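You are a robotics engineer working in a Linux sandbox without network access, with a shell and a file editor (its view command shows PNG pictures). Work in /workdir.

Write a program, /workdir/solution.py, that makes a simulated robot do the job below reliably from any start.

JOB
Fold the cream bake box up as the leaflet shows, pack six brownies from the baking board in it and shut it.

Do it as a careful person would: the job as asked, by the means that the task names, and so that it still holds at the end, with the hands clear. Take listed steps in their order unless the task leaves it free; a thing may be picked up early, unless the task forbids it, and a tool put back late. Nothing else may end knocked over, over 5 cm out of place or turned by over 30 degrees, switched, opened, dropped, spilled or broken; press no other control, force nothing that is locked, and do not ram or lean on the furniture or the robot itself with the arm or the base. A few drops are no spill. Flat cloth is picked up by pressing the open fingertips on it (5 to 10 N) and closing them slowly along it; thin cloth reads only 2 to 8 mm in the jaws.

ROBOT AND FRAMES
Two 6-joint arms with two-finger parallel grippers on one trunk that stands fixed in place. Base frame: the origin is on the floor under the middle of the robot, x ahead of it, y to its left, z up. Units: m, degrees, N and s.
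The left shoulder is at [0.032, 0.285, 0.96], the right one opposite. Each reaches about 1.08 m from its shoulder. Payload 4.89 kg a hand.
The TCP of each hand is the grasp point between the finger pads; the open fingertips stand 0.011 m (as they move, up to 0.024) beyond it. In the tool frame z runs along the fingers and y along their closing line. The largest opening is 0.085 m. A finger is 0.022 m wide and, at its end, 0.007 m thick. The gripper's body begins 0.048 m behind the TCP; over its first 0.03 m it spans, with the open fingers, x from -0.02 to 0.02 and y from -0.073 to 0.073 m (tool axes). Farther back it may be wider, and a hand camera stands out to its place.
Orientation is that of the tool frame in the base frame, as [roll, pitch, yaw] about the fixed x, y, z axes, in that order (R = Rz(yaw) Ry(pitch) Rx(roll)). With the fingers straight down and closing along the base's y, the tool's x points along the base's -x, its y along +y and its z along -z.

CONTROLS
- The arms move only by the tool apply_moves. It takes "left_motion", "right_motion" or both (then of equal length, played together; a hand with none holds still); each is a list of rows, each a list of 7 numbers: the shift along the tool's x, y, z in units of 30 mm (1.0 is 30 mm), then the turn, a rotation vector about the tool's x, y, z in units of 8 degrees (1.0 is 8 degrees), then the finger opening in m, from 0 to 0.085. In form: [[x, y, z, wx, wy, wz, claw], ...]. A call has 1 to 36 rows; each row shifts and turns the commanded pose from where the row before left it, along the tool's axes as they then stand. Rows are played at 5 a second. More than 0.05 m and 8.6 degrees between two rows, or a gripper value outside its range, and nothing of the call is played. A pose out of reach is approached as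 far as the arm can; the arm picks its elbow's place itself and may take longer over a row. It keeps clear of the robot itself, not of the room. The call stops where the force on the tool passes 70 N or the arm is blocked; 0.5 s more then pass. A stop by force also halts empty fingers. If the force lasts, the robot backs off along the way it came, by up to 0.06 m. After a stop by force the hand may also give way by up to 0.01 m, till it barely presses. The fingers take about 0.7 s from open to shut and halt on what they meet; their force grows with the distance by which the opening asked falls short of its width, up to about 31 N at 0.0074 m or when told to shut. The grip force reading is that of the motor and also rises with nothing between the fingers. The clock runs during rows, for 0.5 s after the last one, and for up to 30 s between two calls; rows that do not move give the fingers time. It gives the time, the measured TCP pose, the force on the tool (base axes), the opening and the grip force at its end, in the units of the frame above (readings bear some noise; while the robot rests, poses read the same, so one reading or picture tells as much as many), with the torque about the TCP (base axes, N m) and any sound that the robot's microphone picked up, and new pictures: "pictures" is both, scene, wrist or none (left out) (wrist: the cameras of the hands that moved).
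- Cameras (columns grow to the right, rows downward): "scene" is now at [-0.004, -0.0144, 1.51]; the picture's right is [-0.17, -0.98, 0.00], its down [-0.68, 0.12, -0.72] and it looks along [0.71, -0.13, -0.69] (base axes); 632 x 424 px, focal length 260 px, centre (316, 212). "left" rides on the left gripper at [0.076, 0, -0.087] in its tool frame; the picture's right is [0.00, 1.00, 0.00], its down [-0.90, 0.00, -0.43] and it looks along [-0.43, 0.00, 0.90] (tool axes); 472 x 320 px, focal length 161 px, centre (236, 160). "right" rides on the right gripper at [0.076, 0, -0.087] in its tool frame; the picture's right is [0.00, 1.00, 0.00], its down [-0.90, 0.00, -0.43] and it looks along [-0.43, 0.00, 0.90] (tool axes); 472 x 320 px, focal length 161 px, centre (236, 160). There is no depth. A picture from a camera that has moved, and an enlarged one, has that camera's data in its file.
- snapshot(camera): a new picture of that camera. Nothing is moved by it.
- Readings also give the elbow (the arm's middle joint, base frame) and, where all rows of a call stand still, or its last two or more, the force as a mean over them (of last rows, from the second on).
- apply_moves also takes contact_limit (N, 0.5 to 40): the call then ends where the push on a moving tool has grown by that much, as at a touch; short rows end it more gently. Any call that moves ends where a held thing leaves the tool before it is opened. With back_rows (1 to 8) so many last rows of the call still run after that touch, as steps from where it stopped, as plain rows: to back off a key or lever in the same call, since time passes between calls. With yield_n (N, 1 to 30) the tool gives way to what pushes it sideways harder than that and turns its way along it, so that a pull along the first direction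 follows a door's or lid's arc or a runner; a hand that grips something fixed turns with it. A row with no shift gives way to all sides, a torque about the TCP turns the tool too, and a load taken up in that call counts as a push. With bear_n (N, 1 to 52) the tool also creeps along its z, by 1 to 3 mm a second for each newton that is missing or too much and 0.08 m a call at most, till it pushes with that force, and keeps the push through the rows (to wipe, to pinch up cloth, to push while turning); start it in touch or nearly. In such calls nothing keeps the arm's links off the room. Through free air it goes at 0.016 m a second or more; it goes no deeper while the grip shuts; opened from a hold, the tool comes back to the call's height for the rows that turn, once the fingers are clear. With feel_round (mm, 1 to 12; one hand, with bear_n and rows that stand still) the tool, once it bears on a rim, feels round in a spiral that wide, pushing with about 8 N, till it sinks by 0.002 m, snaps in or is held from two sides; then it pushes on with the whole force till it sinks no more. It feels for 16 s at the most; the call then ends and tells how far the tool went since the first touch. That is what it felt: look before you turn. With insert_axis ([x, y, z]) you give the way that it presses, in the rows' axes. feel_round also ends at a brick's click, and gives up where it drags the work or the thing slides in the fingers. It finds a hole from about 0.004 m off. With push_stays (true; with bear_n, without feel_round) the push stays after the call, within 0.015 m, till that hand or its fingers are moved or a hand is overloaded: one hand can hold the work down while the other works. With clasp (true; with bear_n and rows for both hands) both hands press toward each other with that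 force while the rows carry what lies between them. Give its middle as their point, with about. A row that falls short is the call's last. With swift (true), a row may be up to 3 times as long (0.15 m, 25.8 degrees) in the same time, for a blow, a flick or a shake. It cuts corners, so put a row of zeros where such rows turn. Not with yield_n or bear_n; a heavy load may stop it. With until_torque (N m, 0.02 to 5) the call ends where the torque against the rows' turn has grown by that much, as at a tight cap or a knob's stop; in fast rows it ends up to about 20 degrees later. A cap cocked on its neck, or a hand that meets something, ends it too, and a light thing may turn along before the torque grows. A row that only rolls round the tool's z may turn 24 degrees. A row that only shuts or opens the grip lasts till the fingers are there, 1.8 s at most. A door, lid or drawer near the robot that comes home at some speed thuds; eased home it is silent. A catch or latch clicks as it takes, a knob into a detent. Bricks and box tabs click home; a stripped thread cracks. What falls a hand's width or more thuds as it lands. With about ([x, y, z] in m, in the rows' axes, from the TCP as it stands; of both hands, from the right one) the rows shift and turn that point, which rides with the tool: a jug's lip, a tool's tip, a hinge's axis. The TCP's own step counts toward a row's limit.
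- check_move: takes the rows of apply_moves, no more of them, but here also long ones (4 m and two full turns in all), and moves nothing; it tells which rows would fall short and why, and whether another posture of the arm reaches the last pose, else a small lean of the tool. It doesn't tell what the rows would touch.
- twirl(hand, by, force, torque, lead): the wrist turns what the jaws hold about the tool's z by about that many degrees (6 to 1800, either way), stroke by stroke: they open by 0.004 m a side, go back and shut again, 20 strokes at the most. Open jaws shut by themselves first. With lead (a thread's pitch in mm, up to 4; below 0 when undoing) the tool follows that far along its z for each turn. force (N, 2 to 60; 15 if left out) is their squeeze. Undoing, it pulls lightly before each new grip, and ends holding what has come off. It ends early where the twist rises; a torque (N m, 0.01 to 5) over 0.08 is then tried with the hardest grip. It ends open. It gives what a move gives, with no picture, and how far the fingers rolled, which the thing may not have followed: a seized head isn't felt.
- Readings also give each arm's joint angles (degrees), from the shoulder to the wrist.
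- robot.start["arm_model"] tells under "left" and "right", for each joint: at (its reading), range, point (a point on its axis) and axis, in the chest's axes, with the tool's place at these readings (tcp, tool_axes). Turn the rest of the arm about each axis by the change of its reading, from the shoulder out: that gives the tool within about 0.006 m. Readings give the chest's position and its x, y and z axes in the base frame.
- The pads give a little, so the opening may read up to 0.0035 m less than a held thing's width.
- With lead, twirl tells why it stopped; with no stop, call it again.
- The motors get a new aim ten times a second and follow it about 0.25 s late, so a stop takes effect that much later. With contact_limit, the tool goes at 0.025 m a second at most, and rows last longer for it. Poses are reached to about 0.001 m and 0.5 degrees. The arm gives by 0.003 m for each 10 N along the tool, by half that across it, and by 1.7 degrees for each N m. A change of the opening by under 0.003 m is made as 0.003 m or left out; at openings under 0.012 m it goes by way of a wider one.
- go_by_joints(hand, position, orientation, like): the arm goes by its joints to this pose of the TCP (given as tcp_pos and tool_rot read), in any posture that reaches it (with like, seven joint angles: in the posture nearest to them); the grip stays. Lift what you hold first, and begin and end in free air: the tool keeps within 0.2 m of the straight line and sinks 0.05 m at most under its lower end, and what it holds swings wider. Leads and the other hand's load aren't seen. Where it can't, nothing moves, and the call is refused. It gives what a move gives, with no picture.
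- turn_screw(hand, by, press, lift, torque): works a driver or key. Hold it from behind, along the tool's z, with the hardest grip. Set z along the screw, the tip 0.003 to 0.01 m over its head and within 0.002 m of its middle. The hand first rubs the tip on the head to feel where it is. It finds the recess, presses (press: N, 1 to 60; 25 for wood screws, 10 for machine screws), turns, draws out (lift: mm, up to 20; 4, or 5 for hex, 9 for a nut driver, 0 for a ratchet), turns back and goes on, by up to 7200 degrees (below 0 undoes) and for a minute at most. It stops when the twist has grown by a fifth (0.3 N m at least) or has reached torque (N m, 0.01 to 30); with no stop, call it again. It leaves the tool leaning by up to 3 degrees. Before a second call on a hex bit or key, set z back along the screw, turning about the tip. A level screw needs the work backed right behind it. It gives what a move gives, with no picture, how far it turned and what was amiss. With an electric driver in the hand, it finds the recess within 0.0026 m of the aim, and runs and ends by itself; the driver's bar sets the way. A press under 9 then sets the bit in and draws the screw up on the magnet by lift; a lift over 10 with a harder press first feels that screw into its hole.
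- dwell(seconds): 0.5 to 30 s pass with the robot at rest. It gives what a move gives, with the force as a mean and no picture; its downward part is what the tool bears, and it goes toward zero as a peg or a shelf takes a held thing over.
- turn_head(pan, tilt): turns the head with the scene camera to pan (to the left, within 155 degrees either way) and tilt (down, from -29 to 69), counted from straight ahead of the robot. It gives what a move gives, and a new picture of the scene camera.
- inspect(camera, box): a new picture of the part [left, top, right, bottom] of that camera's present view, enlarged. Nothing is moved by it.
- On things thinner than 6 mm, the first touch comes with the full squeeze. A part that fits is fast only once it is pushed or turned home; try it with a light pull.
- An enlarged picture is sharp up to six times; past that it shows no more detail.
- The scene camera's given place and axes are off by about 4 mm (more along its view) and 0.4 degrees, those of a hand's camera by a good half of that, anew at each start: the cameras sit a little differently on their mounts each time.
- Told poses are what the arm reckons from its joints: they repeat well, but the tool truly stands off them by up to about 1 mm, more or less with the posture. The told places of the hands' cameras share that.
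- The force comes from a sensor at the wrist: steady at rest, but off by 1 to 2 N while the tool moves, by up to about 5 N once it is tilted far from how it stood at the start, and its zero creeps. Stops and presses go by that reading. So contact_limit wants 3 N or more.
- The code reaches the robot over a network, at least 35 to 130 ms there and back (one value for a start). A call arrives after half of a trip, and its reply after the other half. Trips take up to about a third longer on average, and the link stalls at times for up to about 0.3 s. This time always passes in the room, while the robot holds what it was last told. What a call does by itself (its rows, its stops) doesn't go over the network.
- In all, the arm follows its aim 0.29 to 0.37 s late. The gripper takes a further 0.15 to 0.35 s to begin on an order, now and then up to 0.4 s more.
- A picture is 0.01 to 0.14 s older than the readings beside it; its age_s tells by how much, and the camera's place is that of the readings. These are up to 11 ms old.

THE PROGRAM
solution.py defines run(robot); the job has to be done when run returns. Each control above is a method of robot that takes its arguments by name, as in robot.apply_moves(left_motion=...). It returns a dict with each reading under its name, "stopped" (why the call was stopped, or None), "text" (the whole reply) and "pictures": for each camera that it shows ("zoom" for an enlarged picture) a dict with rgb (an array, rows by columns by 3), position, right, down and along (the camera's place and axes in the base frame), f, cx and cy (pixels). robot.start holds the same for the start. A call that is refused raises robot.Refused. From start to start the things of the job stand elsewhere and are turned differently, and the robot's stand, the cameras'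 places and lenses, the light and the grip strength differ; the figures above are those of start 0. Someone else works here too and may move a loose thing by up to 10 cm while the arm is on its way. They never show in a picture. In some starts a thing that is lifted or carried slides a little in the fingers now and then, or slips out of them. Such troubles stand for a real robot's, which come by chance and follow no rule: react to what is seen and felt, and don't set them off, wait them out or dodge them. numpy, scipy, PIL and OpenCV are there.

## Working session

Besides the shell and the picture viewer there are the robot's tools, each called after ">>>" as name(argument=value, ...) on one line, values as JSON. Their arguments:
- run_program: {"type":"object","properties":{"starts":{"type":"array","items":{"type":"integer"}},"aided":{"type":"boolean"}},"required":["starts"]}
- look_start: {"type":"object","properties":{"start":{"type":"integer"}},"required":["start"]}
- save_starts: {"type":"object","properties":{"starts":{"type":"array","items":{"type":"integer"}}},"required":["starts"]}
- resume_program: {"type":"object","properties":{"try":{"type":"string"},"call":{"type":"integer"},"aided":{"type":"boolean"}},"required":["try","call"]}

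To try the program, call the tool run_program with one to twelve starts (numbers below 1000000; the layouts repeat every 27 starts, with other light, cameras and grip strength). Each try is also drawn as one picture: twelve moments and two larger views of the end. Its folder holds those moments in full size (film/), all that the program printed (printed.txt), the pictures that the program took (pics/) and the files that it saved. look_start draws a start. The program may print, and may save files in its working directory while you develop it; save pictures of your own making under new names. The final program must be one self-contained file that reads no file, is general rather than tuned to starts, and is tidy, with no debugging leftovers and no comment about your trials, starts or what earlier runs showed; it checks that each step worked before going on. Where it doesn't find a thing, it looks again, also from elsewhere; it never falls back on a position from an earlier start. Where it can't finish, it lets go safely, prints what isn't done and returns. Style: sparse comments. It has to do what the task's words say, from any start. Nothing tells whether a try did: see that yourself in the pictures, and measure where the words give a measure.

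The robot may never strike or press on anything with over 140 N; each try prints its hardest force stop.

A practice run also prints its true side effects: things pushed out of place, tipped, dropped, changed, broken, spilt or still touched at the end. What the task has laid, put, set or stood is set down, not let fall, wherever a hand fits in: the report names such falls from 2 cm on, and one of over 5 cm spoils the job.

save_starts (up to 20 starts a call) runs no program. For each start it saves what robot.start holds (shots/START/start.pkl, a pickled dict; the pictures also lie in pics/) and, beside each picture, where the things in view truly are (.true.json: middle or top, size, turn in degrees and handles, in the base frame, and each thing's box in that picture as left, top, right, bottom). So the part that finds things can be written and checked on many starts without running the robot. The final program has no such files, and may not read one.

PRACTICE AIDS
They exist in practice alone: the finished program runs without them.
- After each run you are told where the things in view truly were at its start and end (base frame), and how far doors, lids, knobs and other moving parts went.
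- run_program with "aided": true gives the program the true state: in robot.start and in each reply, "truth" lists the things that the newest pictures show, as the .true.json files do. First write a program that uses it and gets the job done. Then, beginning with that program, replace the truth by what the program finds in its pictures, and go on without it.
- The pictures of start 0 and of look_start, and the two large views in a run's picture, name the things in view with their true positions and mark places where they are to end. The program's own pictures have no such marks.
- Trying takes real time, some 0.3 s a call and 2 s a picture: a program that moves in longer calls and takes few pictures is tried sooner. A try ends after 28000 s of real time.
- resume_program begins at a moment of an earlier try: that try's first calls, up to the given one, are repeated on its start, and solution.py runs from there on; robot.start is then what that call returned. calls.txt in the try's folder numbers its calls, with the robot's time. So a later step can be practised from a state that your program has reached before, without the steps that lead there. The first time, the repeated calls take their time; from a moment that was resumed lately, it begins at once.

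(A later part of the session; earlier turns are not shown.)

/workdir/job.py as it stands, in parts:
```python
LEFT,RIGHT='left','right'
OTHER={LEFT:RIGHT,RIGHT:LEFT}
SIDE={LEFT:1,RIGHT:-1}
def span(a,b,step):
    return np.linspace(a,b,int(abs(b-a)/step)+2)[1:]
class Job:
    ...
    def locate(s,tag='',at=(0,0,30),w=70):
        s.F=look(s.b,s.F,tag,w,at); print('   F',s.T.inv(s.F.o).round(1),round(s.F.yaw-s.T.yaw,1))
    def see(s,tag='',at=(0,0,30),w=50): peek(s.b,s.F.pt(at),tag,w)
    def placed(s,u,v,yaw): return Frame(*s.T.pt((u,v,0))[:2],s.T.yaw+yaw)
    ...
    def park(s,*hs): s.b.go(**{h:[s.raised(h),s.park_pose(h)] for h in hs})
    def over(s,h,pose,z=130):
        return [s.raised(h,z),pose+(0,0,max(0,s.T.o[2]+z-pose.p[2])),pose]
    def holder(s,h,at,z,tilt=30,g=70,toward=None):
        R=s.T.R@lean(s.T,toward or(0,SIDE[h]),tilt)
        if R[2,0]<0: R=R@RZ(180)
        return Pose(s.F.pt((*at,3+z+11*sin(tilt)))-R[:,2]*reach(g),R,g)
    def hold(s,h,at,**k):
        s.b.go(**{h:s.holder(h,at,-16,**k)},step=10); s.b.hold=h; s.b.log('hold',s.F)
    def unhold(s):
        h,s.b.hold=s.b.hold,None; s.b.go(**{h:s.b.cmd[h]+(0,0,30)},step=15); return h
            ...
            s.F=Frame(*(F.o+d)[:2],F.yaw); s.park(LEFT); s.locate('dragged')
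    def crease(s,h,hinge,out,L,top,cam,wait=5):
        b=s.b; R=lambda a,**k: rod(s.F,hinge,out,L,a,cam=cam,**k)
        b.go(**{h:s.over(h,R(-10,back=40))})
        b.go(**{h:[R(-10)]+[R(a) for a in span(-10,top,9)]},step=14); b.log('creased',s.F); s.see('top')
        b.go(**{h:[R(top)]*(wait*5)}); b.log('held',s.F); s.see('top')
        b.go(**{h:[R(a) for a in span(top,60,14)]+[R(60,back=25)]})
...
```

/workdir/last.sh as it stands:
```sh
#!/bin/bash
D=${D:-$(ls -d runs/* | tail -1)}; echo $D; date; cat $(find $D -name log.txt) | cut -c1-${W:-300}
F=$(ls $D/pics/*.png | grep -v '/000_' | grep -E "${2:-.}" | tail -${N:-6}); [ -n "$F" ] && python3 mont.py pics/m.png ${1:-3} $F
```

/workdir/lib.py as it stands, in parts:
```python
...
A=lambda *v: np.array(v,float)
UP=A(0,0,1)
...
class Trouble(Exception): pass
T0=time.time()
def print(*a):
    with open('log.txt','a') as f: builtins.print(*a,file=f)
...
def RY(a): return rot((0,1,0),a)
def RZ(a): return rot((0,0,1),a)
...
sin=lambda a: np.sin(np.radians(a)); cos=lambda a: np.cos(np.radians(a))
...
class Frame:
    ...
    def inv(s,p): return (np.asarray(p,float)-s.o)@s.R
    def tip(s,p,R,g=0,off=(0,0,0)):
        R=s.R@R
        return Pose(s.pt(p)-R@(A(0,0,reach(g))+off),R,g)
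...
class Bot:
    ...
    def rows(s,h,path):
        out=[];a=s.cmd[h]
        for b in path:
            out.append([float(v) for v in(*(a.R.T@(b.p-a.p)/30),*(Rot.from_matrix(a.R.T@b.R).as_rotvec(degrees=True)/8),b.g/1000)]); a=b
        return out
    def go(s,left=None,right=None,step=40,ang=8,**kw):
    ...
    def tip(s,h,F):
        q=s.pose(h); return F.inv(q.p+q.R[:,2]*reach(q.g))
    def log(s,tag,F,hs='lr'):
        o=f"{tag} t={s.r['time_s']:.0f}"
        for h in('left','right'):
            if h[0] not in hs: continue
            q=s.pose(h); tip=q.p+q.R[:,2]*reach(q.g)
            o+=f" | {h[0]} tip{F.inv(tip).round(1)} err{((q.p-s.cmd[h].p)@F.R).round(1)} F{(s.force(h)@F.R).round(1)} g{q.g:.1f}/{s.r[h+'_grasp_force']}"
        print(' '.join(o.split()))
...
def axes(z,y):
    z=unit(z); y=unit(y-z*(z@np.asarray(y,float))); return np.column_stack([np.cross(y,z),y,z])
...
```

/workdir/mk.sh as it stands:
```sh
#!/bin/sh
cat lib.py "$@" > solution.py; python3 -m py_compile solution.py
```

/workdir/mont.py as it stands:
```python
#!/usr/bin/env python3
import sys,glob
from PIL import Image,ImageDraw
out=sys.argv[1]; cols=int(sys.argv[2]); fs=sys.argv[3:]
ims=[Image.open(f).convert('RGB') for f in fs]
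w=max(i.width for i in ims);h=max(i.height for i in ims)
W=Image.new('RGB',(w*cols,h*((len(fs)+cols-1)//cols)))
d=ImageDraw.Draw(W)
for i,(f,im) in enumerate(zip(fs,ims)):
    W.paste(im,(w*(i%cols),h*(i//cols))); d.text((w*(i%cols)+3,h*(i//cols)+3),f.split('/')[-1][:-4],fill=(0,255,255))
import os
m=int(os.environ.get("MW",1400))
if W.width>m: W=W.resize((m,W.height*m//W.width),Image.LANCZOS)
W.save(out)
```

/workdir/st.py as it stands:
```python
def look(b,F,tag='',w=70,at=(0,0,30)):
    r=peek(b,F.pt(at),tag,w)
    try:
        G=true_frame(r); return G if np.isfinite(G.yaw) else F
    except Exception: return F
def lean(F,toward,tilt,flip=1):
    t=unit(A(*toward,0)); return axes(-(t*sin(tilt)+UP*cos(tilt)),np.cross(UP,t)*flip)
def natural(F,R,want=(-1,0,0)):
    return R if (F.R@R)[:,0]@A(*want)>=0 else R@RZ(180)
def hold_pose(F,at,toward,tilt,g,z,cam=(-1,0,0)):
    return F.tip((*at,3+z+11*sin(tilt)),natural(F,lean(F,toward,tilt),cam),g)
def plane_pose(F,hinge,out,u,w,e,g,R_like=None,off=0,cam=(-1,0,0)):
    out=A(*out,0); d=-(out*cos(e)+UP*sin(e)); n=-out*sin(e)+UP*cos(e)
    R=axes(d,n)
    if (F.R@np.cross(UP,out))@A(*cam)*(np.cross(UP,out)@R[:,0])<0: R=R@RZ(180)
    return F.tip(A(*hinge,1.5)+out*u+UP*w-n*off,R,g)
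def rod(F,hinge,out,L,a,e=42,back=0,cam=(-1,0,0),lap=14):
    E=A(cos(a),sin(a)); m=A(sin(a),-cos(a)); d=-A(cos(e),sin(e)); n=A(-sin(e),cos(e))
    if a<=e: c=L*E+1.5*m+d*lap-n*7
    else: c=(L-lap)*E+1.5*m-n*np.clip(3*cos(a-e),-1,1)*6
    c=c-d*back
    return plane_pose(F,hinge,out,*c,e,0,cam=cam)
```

View /workdir/pics/m.png

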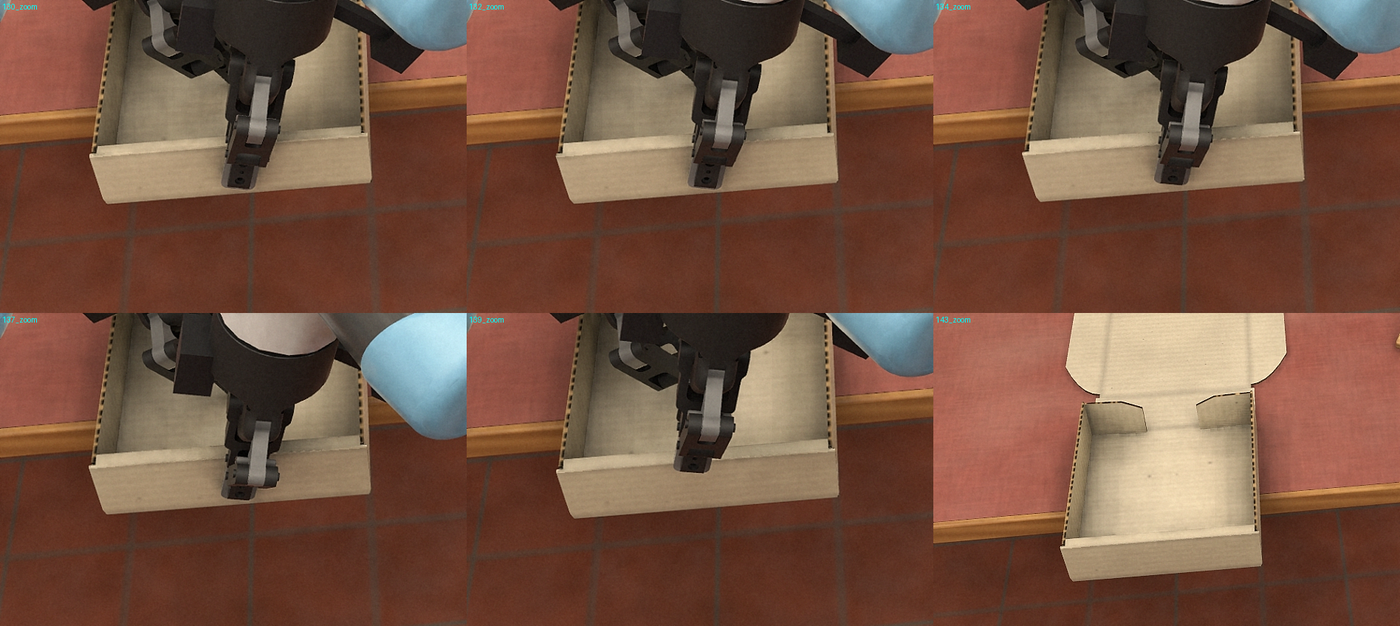

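```bash
cd /workdir
cat >> job.py <<'E'
    def reachable(s,h,path):
        b=s.b; rows=b.rows(h,path)
        t=s.robot.check_move(**{h+'_motion':rows})['text']
        if 'every row' not in t: print('   check',h,' '.join(t.split())[:150])
        return 'every row' in t
    def grip_pose(s,F,wall,g,flip,lean,z=24):
        at,out={'L':((-86.5,20),(-1,0,0)),'R':((86.5,20),(1,0,0)),'F':((0,-88),(0,-1,0))}[wall]
        return F.tip((*at,z+11*abs(sin(lean))),axes(-UP,A(*out))@RY(lean)@RZ(180*flip),g)
    def carry(s,u,v,yaw,options):
        b=s.b; F=s.F; u0,v0,_=s.T.inv(F.o); a0=F.yaw-s.T.yaw
        n=int(max(abs(yaw-a0)/8,np.hypot(u-u0,v-v0)/25))+2
        Fs=[s.placed(u0+(u-u0)*t,v0+(v-v0)*t,a0+(yaw-a0)*t) for t in np.linspace(0,1,n)]
        for h,wall,flip,lean in options:
            G=lambda F,g,z=24: s.grip_pose(F,wall,g,flip,lean,z)
            come=s.over(h,G(F,36,75))+[G(F,36)]
            if s.reachable(h,come+[G(f,0) for f in Fs]+[G(Fs[-1],36,110)]): break
        else: raise Trouble('no grip')
        print('carry',h,wall,flip,lean)
        b.go(**{h:come}); b.go(**{h:[G(F,0)]*5}); b.log('pinch',F,h[0])
        b.go(**{h:[G(f,0) for f in Fs]}); s.F=F=Fs[-1]; b.log('moved',F,h[0])
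        b.go(**{h:[G(F,36)]*4+[G(F,36,110)]}); s.park(h); s.locate('carried',w=90)
    def side_rod(s,hinge,out,side,edge,r,a,back=0,e=42,lap=13):
        out=A(*out,0); side=A(*side,0); E=out*cos(a)+UP*sin(a); M=out*sin(a)-UP*cos(a)
        d=-(side*cos(e)+UP*sin(e)); R=natural(s.F,axes(d,UP),s.T.R@A(-1,0,0))
        pts=np.array([R@A(x,y*(7+t/6),-t) for x in(-11,11) for y in(-1,1) for t in range(0,40,2)])
        gap=np.max(-pts[pts@side<=lap]@M)
        return s.F.tip(A(*hinge,1.5)+side*(edge-lap)+E*r+M*(1.5+gap)-d*back,R,0)
    def lid_flaps(s):
        b=s.b; at=(0,208)
        for h in(RIGHT,LEFT):
            k=OTHER[h]; sx=SIDE[h]
            b.go(**{k:s.over(k,s.holder(k,at,20,tilt=25,g=44))}); s.hold(k,at,tilt=25,g=44)
            if h==RIGHT:
                P=lambda a,back=0: s.side_rod((0,315.3),(0,1),(sx,0),70,27,a,back)
                b.go(**{h:s.over(h,P(-15,42))})
                b.go(**{h:[P(-15)]+[P(a) for a in span(-15,176,12)]},step=14); b.log('flap',s.F); s.see(at=(0,270,20))
                b.go(**{h:[P(176)]*15+[P(a) for a in span(176,70,15)]+[P(70,45)]}); s.see('rest',at=(0,270,20))
            s.crease(h,(sx*82.1,277),(sx,0),42.4,176,s.T.R@A(-1,0,0),3,(0,270,20)); s.see('rest',at=(0,270,20))
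            s.unhold(); s.park(LEFT,RIGHT)
        s.locate('lid flaps',at=(0,150,20),w=90)
E
python3 - <<'E'
s=open('/workdir/job.py').read()
s=s.replace("top,cam,wait=5):","top,cam,wait=5,at=(0,0,30)):").replace("s.see('top')","s.see('top',at)")
open('/workdir/job.py','w').write(s)
E
cat > e12.py <<'E'
def run(robot):
    s=j=Job(robot,Frame(615,97,0)); b=j.b
    O=[(LEFT,'L',f,l) for l in(0,20,-20) for f in(0,1)]
    j.carry(150,0,0,O)
    P=lambda z: s.F.tip((0,-87,z),natural(s.F,axes(-UP,A(1,0,0)),(0,-1,0)),0)
    b.go(right=s.over(RIGHT,P(70)))
    for z in(54,50,46,42,38):
        b.go(right=[P(z)]*3,step=6); b.log('seat',s.F,'r'); s.see()
    b.go(right=P(80)); s.park(RIGHT); s.locate()
    j.carry(245,-60,90,O)
    j.lid_flaps()
    print(time.time()-T0)
E
sh mk.sh st.py job.py e12.py
```

```text
(no output)
```

>>> resume_program(try="022_start2", call=114, aided=true)

```text
start 2: the program ran to its end; ended at 345 s after 60 calls; force stops 0; side effects: none; picture: runs/023_start2/film.png
truly, at the start (base frame, m): cream bake box middle [0.767, 0.048, 0.741], turned -14.0 degrees; brownie middle [0.909, -0.24, 0.761], turned 155.0 degrees; cream bake box inside top [0.768, 0.05, 0.743], turned -14.0 degrees; brownie middle [0.874, -0.315, 0.761], turned 155.0 degrees; brownie middle [0.77, -0.359, 0.761], turned 158.0 degrees; brownie middle [0.839, -0.39, 0.761], turned 155.0 degrees; brownie middle [0.805, -0.283, 0.761], turned 153.0 degrees; brownie middle [0.839, -0.208, 0.761], turned 151.0 degrees; cream bake box left side middle [0.659, 0.075, 0.741], turned to 0.0 degrees (shut 90.0, open 0.0); cream bake box left back ear middle [0.687, 0.189, 0.741], turned to 0.0 degrees (shut 90.0, open 0.0); cream bake box back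 wall middle [0.796, 0.162, 0.741], turned to -0.0 degrees (shut 90.0, open 0.0); cream bake box left front ear middle [0.63, -0.039, 0.741], turned to -0.0 degrees (shut 90.0, open 0.0); cream bake box left lid wing middle [0.725, 0.299, 0.741], turned to 0.0 degrees (shut 90.0, open 0.0); cream bake box lid middle [0.823, 0.271, 0.741], turned to 0.0 degrees (shut 90.0, open 0.0); cream bake box front wall middle [0.739, -0.065, 0.741], turned to -0.0 degrees (shut 90.0, open 0.0); cream bake box wall top middle [0.732, -0.093, 0.741], turned to -0.0 degrees (shut 90.0, open 0.0)
truly, at the end (base frame, m): cream bake box middle [0.86, 0.035, 0.742], turned 90.0 degrees; brownie middle [0.909, -0.24, 0.761], turned 155.0 degrees; cream bake box inside top [0.859, 0.035, 0.743], turned 90.0 degrees; brownie middle [0.874, -0.315, 0.761], turned 155.0 degrees; brownie middle [0.77, -0.359, 0.761], turned 158.0 degrees; brownie middle [0.839, -0.39, 0.761], turned 155.0 degrees; brownie middle [0.805, -0.283, 0.761], turned 153.0 degrees; brownie middle [0.839, -0.208, 0.761], turned 151.0 degrees; cream bake box left lid wing middle [0.627, -0.044, 0.761], turned to 94.7 degrees (shut 90.0, open 0.0); cream bake box left back ear middle [0.773, -0.022, 0.767], turned to 91.5 degrees (shut 90.0, open 0.0); cream bake box lid flap middle [0.547, 0.037, 0.762], turned to 96.8 degrees (shut 90.0, open 0.0); baking board middle [0.839, -0.299, 0.745], turned 155.0 degrees; cream bake box lid middle [0.631, 0.036, 0.741], turned to 0.0 degrees (shut 90.0, open 0.0); cream bake box right lid wing middle [0.628, 0.116, 0.761], turned to 96.2 degrees (shut 90.0, open 0.0); cream bake box left side middle [0.86, -0.051, 0.767], turned to 90.2 degrees (shut 90.0, open 0.0);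 cream bake box back wall middle [0.743, 0.036, 0.742], turned to -0.0 degrees (shut 90.0, open 0.0)
truly, parts that move: cream bake box left side turns from 90 (shut) to 0 (open) degrees: 0 at the start, 0 to 90.5 on the way, 90.2 at the end; cream bake box left back ear turns from 90 (shut) to 0 (open) degrees: 0 at the start, 0 to 91.6 on the way, 91.5 at the end; cream bake box back wall turns from 90 (shut) to 0 (open) degrees: -0 at the start, -0.1 to -0 on the way, -0 at the end; cream bake box left front ear turns from 90 (shut) to 0 (open) degrees: -0 at the start, -0 to 97.5 on the way, 89.6 at the end; cream bake box left lid wing turns from 90 (shut) to 0 (open) degrees: 0 at the start, 0 to 164.4 on the way, 94.7 at the end; cream bake box lid turns from 90 (shut) to 0 (open) degrees: 0 at the start, 0 to 0 on the way, 0 at the end; cream bake box front wall turns from 90 (shut) to 0 (open) degrees: -0 at the start, -0 to 90.8 on the way, 89.5 at the end; cream bake box wall top turns from 90 (shut) to 0 (open) degrees: -0 at the start, -0 to 98.3 on the way, 89.3 at the end
```

```bash
cd /workdir && W=260 N=12 bash last.sh 4 | sed -E 's/box\[/[/'
```

```text
runs/023_start2
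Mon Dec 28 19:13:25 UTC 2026
carry left L 0 0
pinch t=232 | l tip[-86. 19.7 23.9] err[ 0.6 -0.4 0.1] F[-0.7 0.3 -1. ] g2.9/30.6
moved t=236 | l tip[-86.7 20.2 24. ] err[-0.1 0.1 0.2] F[-0.2 0. -1.8] g2.9/30.0
  peek carried [0.764, 0.096, 0.742],0.0,0 bw=-0 fw=90 l=0 lbe=92 lf=0 lfe=90 llw=0 wt=80
   F [149.3  -0.6   0. ] -0.3
seat t=247 | r tip[ 0.3 -86.9 54.7] err[ 0.3 -0.1 0.7] F[-0.3 0.3 0.2] g0.0/26.3
  peek  [0.764, 0.096, 0.742],0.0,0 fw=90 iw=99 lfe=90 ls=90 rbe=92 rfe=90 rs=91 wt=80
   ! heard: click, click
seat t=249 | r tip[ 0.3 -86.8 54.3] err[0.3 0. 4.3] F[-1.8 -0.6 6.8] g0.0/26.5
  peek  [0.764, 0.096, 0.741],0.0,0 fw=90 iw=98 lfe=90 ls=90 rbe=92 rfe=90 rs=91 wt=81
seat t=250 | r tip[ 0.4 -86. 54. ] err[0.4 0.7 8. ] F[-3. 0.5 12.7] g0.0/25.6
  peek  [0.764, 0.096, 0.741],0.0,0 fw=90 iw=96 lfe=90 ls=90 rbe=92 rfe=90 rs=91 wt=83
seat t=252 | r tip[ 0.5 -86. 53.5] err[ 0.4 0.7 11.5] F[-4.9 0.5 19.3] g0.0/25.7
  peek  [0.764, 0.096, 0.741],0.0,0 fw=90 iw=92 lfe=90 ls=90 rbe=92 rfe=90 rs=91 wt=87
seat t=253 | r tip[ 0.5 -85.4 52.9] err[ 0.4 1.3 14.9] F[-6.5 0.2 25.7] g0.0/25.6
  peek  [0.764, 0.096, 0.742],0.0,0 fw=90 iw=90 lfe=90 ls=90 rbe=92 rfe=90 rs=91 wt=89
  peek  [0.764, 0.096, 0.742],0.0,0 bw=-0 fw=89 l=0 lbe=92 lf=0 lfe=90 llw=0 wt=89
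   F [149.3  -0.6   0. ] -0.3
   check left left hand would fall short: row 14, 15, 16, 17, 18 (row 14: joint 6 at its end (1 is at the shoulder); short by 0.01 m and 4.0 degrees; another postur
carry left L 1 0
pinch t=264 | l tip[-87. 19.2 23.6] err[-0.4 -0.8 -0.2] F[ 0. -0.2 -1.3] g2.9/30.5
moved t=268 | l tip[-87.7 20.4 23.9] err[-1.1 0.4 0.1] F[-0.1 0.5 -1.1] g2.9/30.7
  peek carried [0.859, 0.035, 0.742],90.0,0 bw=0 l=-0 lbe=92 lf=0 llw=0 ls=90 rlw=0
   F [244.4 -61.5   0. ] 89.9
hold t=280 | l tip[ -0.8 207.8 6.6] err[-0.8 -0.3 14.6] F[ 0.2 5.5 31.3] g45.6/9.0 | r tip[-239.4 244.2 201. ] err[-0.4 0.4 1. ] F[ 0.4 0.2 -0.1] g0.0/27.1
flap t=288 | l tip[ -0.5 207.6 6.7] err[-0.5 -0.4 14.7] F[ 0.6 5. 31.1] g45.6/8.7 | r tip[-57.2 289.1 12.6] err[-0.2 0.2 1.8] F[2.9 1. 3.2] g0.0/27.0
  peek  [0.86, 0.035, 0.742],90.0,0 bw=-0 l=-0 lbe=92 lf=170 llw=0 rbe=92 rlw=0 rs=91
  peek rest [0.86, 0.035, 0.742],90.0,0 bw=-0 l=-0 lbe=92 lf=97 llw=0 rbe=92 rlw=0 rs=91
creased t=303 | l tip[ -0.3 207.5 6.7] err[-0.3 -0.6 14.7] F[ 1.1 4.2 30.9] g45.6/7.9 | r tip[-49.8 275.1 13.4] err[-0. -1.9 3.8] F[ 0.8 -0.2 5.2] g0.0/26.7
  peek top [0.86, 0.035, 0.742],90.0,0 bw=-0 l=-0 lbe=92 lf=97 llw=164 rbe=92 rlw=0 rs=91
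held t=307 | l tip[ -0.3 207.4 6.7] err[-0.3 -0.7 14.7] F[ 1.8 4.1 31.2] g45.6/8.6 | r tip[-49.6 275.1 13.1] err[ 0.2 -1.9 3.5] F[ 1. -0.4 4.4] g0.0/27.2
  peek top [0.86, 0.035, 0.742],90.0,0 bw=-0 l=-0 lbe=92 lf=97 llw=164 rbe=92 rlw=0 rs=91
  peek rest [0.86, 0.035, 0.742],90.0,0 bw=-0 l=-0 lbe=92 lf=97 llw=95 rbe=92 rlw=0 rs=91
   ! stopped in row 2 (left hand): the held thing left the tool; the commanded pose is now the measured one
hold t=323 | l tip[360.8 246. 200.4] err[-0.1 0.9 0.5] F[ 0.2 0.4 -1. ] g43.2/0.1 | r tip[ -0.5 207.2 6.3] err[-0.6 -0.8 14.6] F[-0.9 5.9 29.8] g43.9/10.0
creased t=332 | l tip[ 50.4 277.3 12.6] err[0.5 0.3 3.1] F[ 2.5 -0.2 1. ] g0.0/22.9 | r tip[ -0.7 206.3 6.5] err[-0.8 -1.7 14.6] F[-2.8 3.1 28.2] g44.9/6.2
  peek top [0.86, 0.035, 0.742],90.0,0 bw=-0 l=-0 lbe=92 lf=97 llw=95 ls=90 rbe=92 rlw=166
held t=336 | l tip[ 50.1 277.3 12.3] err[0.2 0.3 2.8] F[ 1.7 -0.3 0.5] g0.0/22.9 | r tip[ -0.7 206.3 6.5] err[-0.8 -1.7 14.6] F[-2.7 3.1 28. ] g44.9/6.6
  peek top [0.86, 0.035, 0.742],90.0,0 bw=-0 l=-0 lbe=92 lf=97 llw=95 ls=90 rbe=92 rlw=167
  peek rest [0.86, 0.035, 0.742],90.0,0 bw=-0 l=-0 lbe=92 lf=97 llw=95 ls=90 rbe=92 rlw=96
   ! stopped in row 2 (right hand): the held thing left the tool; the commanded pose is now the measured one
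  peek lid flaps [0.86, 0.035, 0.742],90.0,0 bw=-0 l=0 lbe=92 lf=97 llw=95 ls=90 rlw=96
   F [245.4 -61.6   0. ] 89.8
316.9409248828888
```

```bash
cd /workdir; ls; tail -5 runs/023_start2/calls.txt
```

```text
__pycache__
e1.py
e10.py
e11.py
e12.py
e2.py
e3.py
e4.py
e5.py
e6.py
e7.py
e8.py
e9.py
geo.py
job.py
kin.py
last.sh
lib.py
lib0.py
mk.sh
mont.py
ortho.py
pics
runs
shots
show_truth.py
solution.py
st.py
start0
summ.py
t1.py
t2.py
t3.py
tab.py
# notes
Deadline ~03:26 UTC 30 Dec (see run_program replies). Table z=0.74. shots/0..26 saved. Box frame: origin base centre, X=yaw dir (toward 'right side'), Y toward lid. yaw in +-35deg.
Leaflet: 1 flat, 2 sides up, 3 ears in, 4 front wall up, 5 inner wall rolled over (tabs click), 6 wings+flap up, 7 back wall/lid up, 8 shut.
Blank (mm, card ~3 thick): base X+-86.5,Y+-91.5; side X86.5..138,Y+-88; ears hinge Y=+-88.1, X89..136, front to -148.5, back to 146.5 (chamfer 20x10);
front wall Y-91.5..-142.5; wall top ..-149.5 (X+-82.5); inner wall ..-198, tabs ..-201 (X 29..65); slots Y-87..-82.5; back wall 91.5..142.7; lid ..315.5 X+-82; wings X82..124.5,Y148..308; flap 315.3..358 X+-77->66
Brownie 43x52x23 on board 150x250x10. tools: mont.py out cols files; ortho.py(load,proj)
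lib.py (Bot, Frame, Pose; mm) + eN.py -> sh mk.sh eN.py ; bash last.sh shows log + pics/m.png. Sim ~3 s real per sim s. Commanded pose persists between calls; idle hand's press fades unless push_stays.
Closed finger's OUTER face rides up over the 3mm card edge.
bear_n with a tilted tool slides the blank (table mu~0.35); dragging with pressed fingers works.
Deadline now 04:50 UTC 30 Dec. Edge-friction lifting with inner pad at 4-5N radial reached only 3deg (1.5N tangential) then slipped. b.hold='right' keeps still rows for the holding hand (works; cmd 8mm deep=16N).
Table 1.23x0.72, near edge x~0.61-0.68 parallel to y (layout 14: turned ~-42deg). Board often 2-5cm from blank's front end; leaflet foot ~0.38 behind near edge.
170 339.0 s inspect
171 340.2 s apply_moves
172 341.2 s apply_moves
173 345.0 s apply_moves
174 345.1 s inspect
```

```bash
cd /workdir; cat lib.py; cat st.py
```

```text
import numpy as np, cv2
from scipy.spatial.transform import Rotation as Rot
A=lambda *v: np.array(v,float)
UP=A(0,0,1)
import builtins,time,re
class Trouble(Exception): pass
T0=time.time()
def print(*a):
    with open('log.txt','a') as f: builtins.print(*a,file=f)
def unit(v): v=np.asarray(v,float); return v/np.linalg.norm(v)
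def Rof(rpy): return Rot.from_euler('xyz', rpy, degrees=True).as_matrix()
def rot(axis,deg): return Rot.from_rotvec(unit(axis)*np.radians(deg)).as_matrix()
def RX(a): return rot((1,0,0),a)
def RY(a): return rot((0,1,0),a)
def RZ(a): return rot((0,0,1),a)
DOWN=np.diag([-1.,1,-1])
sin=lambda a: np.sin(np.radians(a)); cos=lambda a: np.cos(np.radians(a))
def reach(g): return 11+np.sqrt(57.5**2-(g/2-5.5)**2)-44
class Pose:
    def __init__(s,p,R,g): s.p=np.asarray(p,float); s.R=R; s.g=float(g)
    def __add__(s,v): return Pose(s.p+np.asarray(v,float),s.R,s.g)
    def grip(s,g): return Pose(s.p,s.R,g)
class Frame:
    def __init__(s,x,y,yaw,z=740.): s.o=A(x,y,z); s.yaw=yaw; s.R=RZ(yaw)
    def pt(s,p): return s.o+np.asarray(p,float)@s.R.T
    def inv(s,p): return (np.asarray(p,float)-s.o)@s.R
    def tip(s,p,R,g=0,off=(0,0,0)):
        R=s.R@R
        return Pose(s.pt(p)-R@(A(0,0,reach(g))+off),R,g)
def between(a,b,step=40,ang=8,n=None):
    rv=Rot.from_matrix(a.R.T@b.R).as_rotvec()
    n=n or max(1,int(np.ceil(max(np.linalg.norm(b.p-a.p)/step,np.degrees(np.linalg.norm(rv))/ang)-1e-6)))
    return [Pose(a.p+(b.p-a.p)*i/n,a.R@Rot.from_rotvec(rv*i/n).as_matrix(),b.g) for i in range(1,n+1)]
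class Bot:
    def __init__(s,robot):
        s.robot=robot; s.r=robot.start; s.cmd={}; s.hold=None
        for h in('left','right'): s.cmd[h]=s.pose(h); s.cmd[h].g=min(85,max(0,s.cmd[h].g)) if s.cmd[h].g>1.5 else 0
    def pose(s,h): return Pose(A(*s.r[h+'_tcp_pos'])*1000,Rof(s.r[h+'_tool_rot']),s.r[h+'_finger_gap']*1000)
    def force(s,h): return A(*s.r[h+'_wrist_force'])
    def sync(s,h): s.cmd[h]=s.pose(h).grip(s.cmd[h].g)
    def rows(s,h,path):
        out=[];a=s.cmd[h]
        for b in path:
            out.append([float(v) for v in(*(a.R.T@(b.p-a.p)/30),*(Rot.from_matrix(a.R.T@b.R).as_rotvec(degrees=True)/8),b.g/1000)]); a=b
        return out
    def go(s,left=None,right=None,step=40,ang=8,**kw):
        paths={}
        for h,w in(('left',left),('right',right)):
            if w is None and s.hold==h: w=s.cmd[h]
            if w is None: continue
            a=s.cmd[h]; paths[h]=[]
            for b in([w] if isinstance(w,Pose) else w): paths[h]+=between(a,b,step,ang); a=b
        n=max(map(len,paths.values()))
        for h in paths: paths[h]+=[paths[h][-1]]*(n-len(paths[h]))
        i=0
        while i<n:
            s.r=s.robot.apply_moves(**{h+'_motion':s.rows(h,p[i:i+36]) for h,p in paths.items()},**kw)
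            for h,p in paths.items(): s.cmd[h]=p[i:i+36][-1]
            extra=[l for l in s.r['text'].split('\n') if not l.startswith(('time_s','left_','right_','chest','head','left joints','right joints','stops so far'))]
            if extra: print('   !',' | '.join(extra).replace('the force on the tool changed by as much as was asked; the commanded pose now lies on the row\'s line, as far along as the tool got','touch')[:300])
            why=s.r['stopped']
            if why or 'out of reach' in s.r['text']:
                for h in paths:
                    if why or h!=s.hold: s.sync(h)
                if why and 'left the tool' in why:
                    k=int(re.search(r'row (\d+)',s.r['text']).group(1))
                    return s.go(**{h:p[i+k-1:] for h,p in paths.items()},step=step,ang=ang,**kw)
                if why and 'contact_limit' in kw and 'changed by' in why: break
                raise Trouble(why or 'out of reach')
            i+=36
        return s.r
    def tip(s,h,F):
        q=s.pose(h); return F.inv(q.p+q.R[:,2]*reach(q.g))
    def log(s,tag,F,hs='lr'):
        o=f"{tag} t={s.r['time_s']:.0f}"
        for h in('left','right'):
            if h[0] not in hs: continue
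            q=s.pose(h); tip=q.p+q.R[:,2]*reach(q.g)
            o+=f" | {h[0]} tip{F.inv(tip).round(1)} err{((q.p-s.cmd[h].p)@F.R).round(1)} F{(s.force(h)@F.R).round(1)} g{q.g:.1f}/{s.r[h+'_grasp_force']}"
        print(' '.join(o.split()))
np.set_printoptions(suppress=True,linewidth=200)
def project(c,P):
    d=np.asarray(P)/1000-np.array(c['position']); z=d@np.array(c['along'])
    return np.stack([c['cx']+c['f']*(d@np.array(c['right']))/z, c['cy']+c['f']*(d@np.array(c['down']))/z],-1)
def angles(r):
    return ' '.join(sorted((''.join(w[0] for w in t['name'][15:].split())+f"={t['now']:.0f}") if 'now' in t else f"box{t['centre']},{t['yaw']},{t['tilt']}" for t in r.get('truth',[]) if 'now' in t or t['name']=='cream bake box'))
def true_frame(r):
    T={t['name'][15:]:t for t in r['truth'] if t['name'].startswith('cream')}
    M={'left side':(-86.5,0),'right side':(86.5,0),'back wall':(0,91.5),'front wall':(0,-91.5)}
    if abs(T.get('back wall',{}).get('now',9))<2:
        M['lid']=(0,142.7)
        if abs(T.get('lid',{}).get('now',0))<2: M.update({'lid flap':(0,315.3),'left lid wing':(-82.1,229.5),'right lid wing':(82.1,229.5)})
    a=[M[k] for k in M if k in T]; b=[T[k]['pivot'][:2] for k in M if k in T]
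    if '' in T: a.append((0,0)); b.append(T['']['centre'][:2])
    a=np.array(a)@[1,1j]; b=np.array(b)@[1000,1000j]
    w=np.sum((b-b.mean())*np.conj(a-a.mean())); w/=abs(w); o=b.mean()-w*a.mean()
    return Frame(o.real,o.imag,np.degrees(np.angle(w)))
SCENE={}
def peek(bot,P,tag='',w=60):
    if not SCENE:
        SCENE.update(bot.robot.start.get('pictures',{}).get('scene') or bot.robot.snapshot(camera='scene')['pictures']['scene'])
    u,v=project(SCENE,P)
    r=bot.robot.inspect(camera='scene',box=[int(u-w),int(v-w*2/3),int(u+w),int(v+w*2/3)])
    print('  peek',tag,angles(r)); return r
def axes(z,y):
    z=unit(z); y=unit(y-z*(z@np.asarray(y,float))); return np.column_stack([np.cross(y,z),y,z])
def about(F,pose,pt,axis,deg):
    R=rot(F.R@A(*axis),deg); c=F.pt(pt); return Pose(c+R@(pose.p-c),R@pose.R,pose.g)
def fold_pose(F,hinge,out,a,r,g,n=0,flip=1,da=0):
    """tip centre r from the hinge along a flap folded by a, n off its mid-plane to the inside"""
    out=A(*out); e=out*cos(a)+UP*sin(a); m=-out*sin(a)+UP*cos(a)
    a+=da; z=-(out*cos(a)+UP*sin(a)); y=(-out*sin(a)+UP*cos(a))*flip
    return F.tip(A(*hinge)+e*r+m*n,axes(z,y),g)
def press(b,want,step=2.0):
    """lower the hands till each bears its force"""
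    b.go(**{h:[b.cmd[h]]*2 for h in want}); z={h:b.force(h)[2] for h in want}
    for i in range(8):
        miss={h:want[h]-(b.force(h)[2]-z[h]) for h in want}
        if all(m<0.25*want[h] for h,m in miss.items()): return True
        b.go(**{h:b.cmd[h]+(0,0,-min(m*0.45,6)) for h,m in miss.items()},step=3)
def drag(b,F,G,f=9):
    Rr=RX(25)@DOWN; Rl=DOWN
    W=Frame(0,0,0,0)
    b.go(right=W.tip(F.pt((0,-60,10)),Rr,0),left=W.tip(F.pt((0,220,8)),Rl,0))
    press(b,{'left':f,'right':f}); b.log('press',F)
    n=int(max(np.linalg.norm(G.o-F.o)/12,abs(G.yaw-F.yaw)/3))+1
    Fs=[Frame(*(F.o+(G.o-F.o)*t)[:2],F.yaw+(G.yaw-F.yaw)*t) for t in np.linspace(0,1,n+1)[1:]]
    b.go(**{h:[b.cmd[h]+(f.pt((0,y,0))-F.pt((0,y,0))) for f in Fs] for h,y in(('left',220),('right',-60))}); b.log('dragged',G)
    b.go(left=b.cmd['left']+(0,0,60),right=b.cmd['right']+(0,0,60))
def look(b,F,tag='',w=70,at=(0,0,30)):
    r=peek(b,F.pt(at),tag,w)
    try:
        G=true_frame(r); return G if np.isfinite(G.yaw) else F
    except Exception: return F
def lean(F,toward,tilt,flip=1):
    t=unit(A(*toward,0)); return axes(-(t*sin(tilt)+UP*cos(tilt)),np.cross(UP,t)*flip)
def natural(F,R,want=(-1,0,0)):
    return R if (F.R@R)[:,0]@A(*want)>=0 else R@RZ(180)
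def hold_pose(F,at,toward,tilt,g,z,cam=(-1,0,0)):
    return F.tip((*at,3+z+11*sin(tilt)),natural(F,lean(F,toward,tilt),cam),g)
def plane_pose(F,hinge,out,u,w,e,g,R_like=None,off=0,cam=(-1,0,0)):
    out=A(*out,0); d=-(out*cos(e)+UP*sin(e)); n=-out*sin(e)+UP*cos(e)
    R=axes(d,n)
    if (F.R@np.cross(UP,out))@A(*cam)*(np.cross(UP,out)@R[:,0])<0: R=R@RZ(180)
    return F.tip(A(*hinge,1.5)+out*u+UP*w-n*off,R,g)
def rod(F,hinge,out,L,a,e=42,back=0,cam=(-1,0,0),lap=14):
    E=A(cos(a),sin(a)); m=A(sin(a),-cos(a)); d=-A(cos(e),sin(e)); n=A(-sin(e),cos(e))
    if a<=e: c=L*E+1.5*m+d*lap-n*7
    else: c=(L-lap)*E+1.5*m-n*np.clip(3*cos(a-e),-1,1)*6
    c=c-d*back
    return plane_pose(F,hinge,out,*c,e,0,cam=cam)
```

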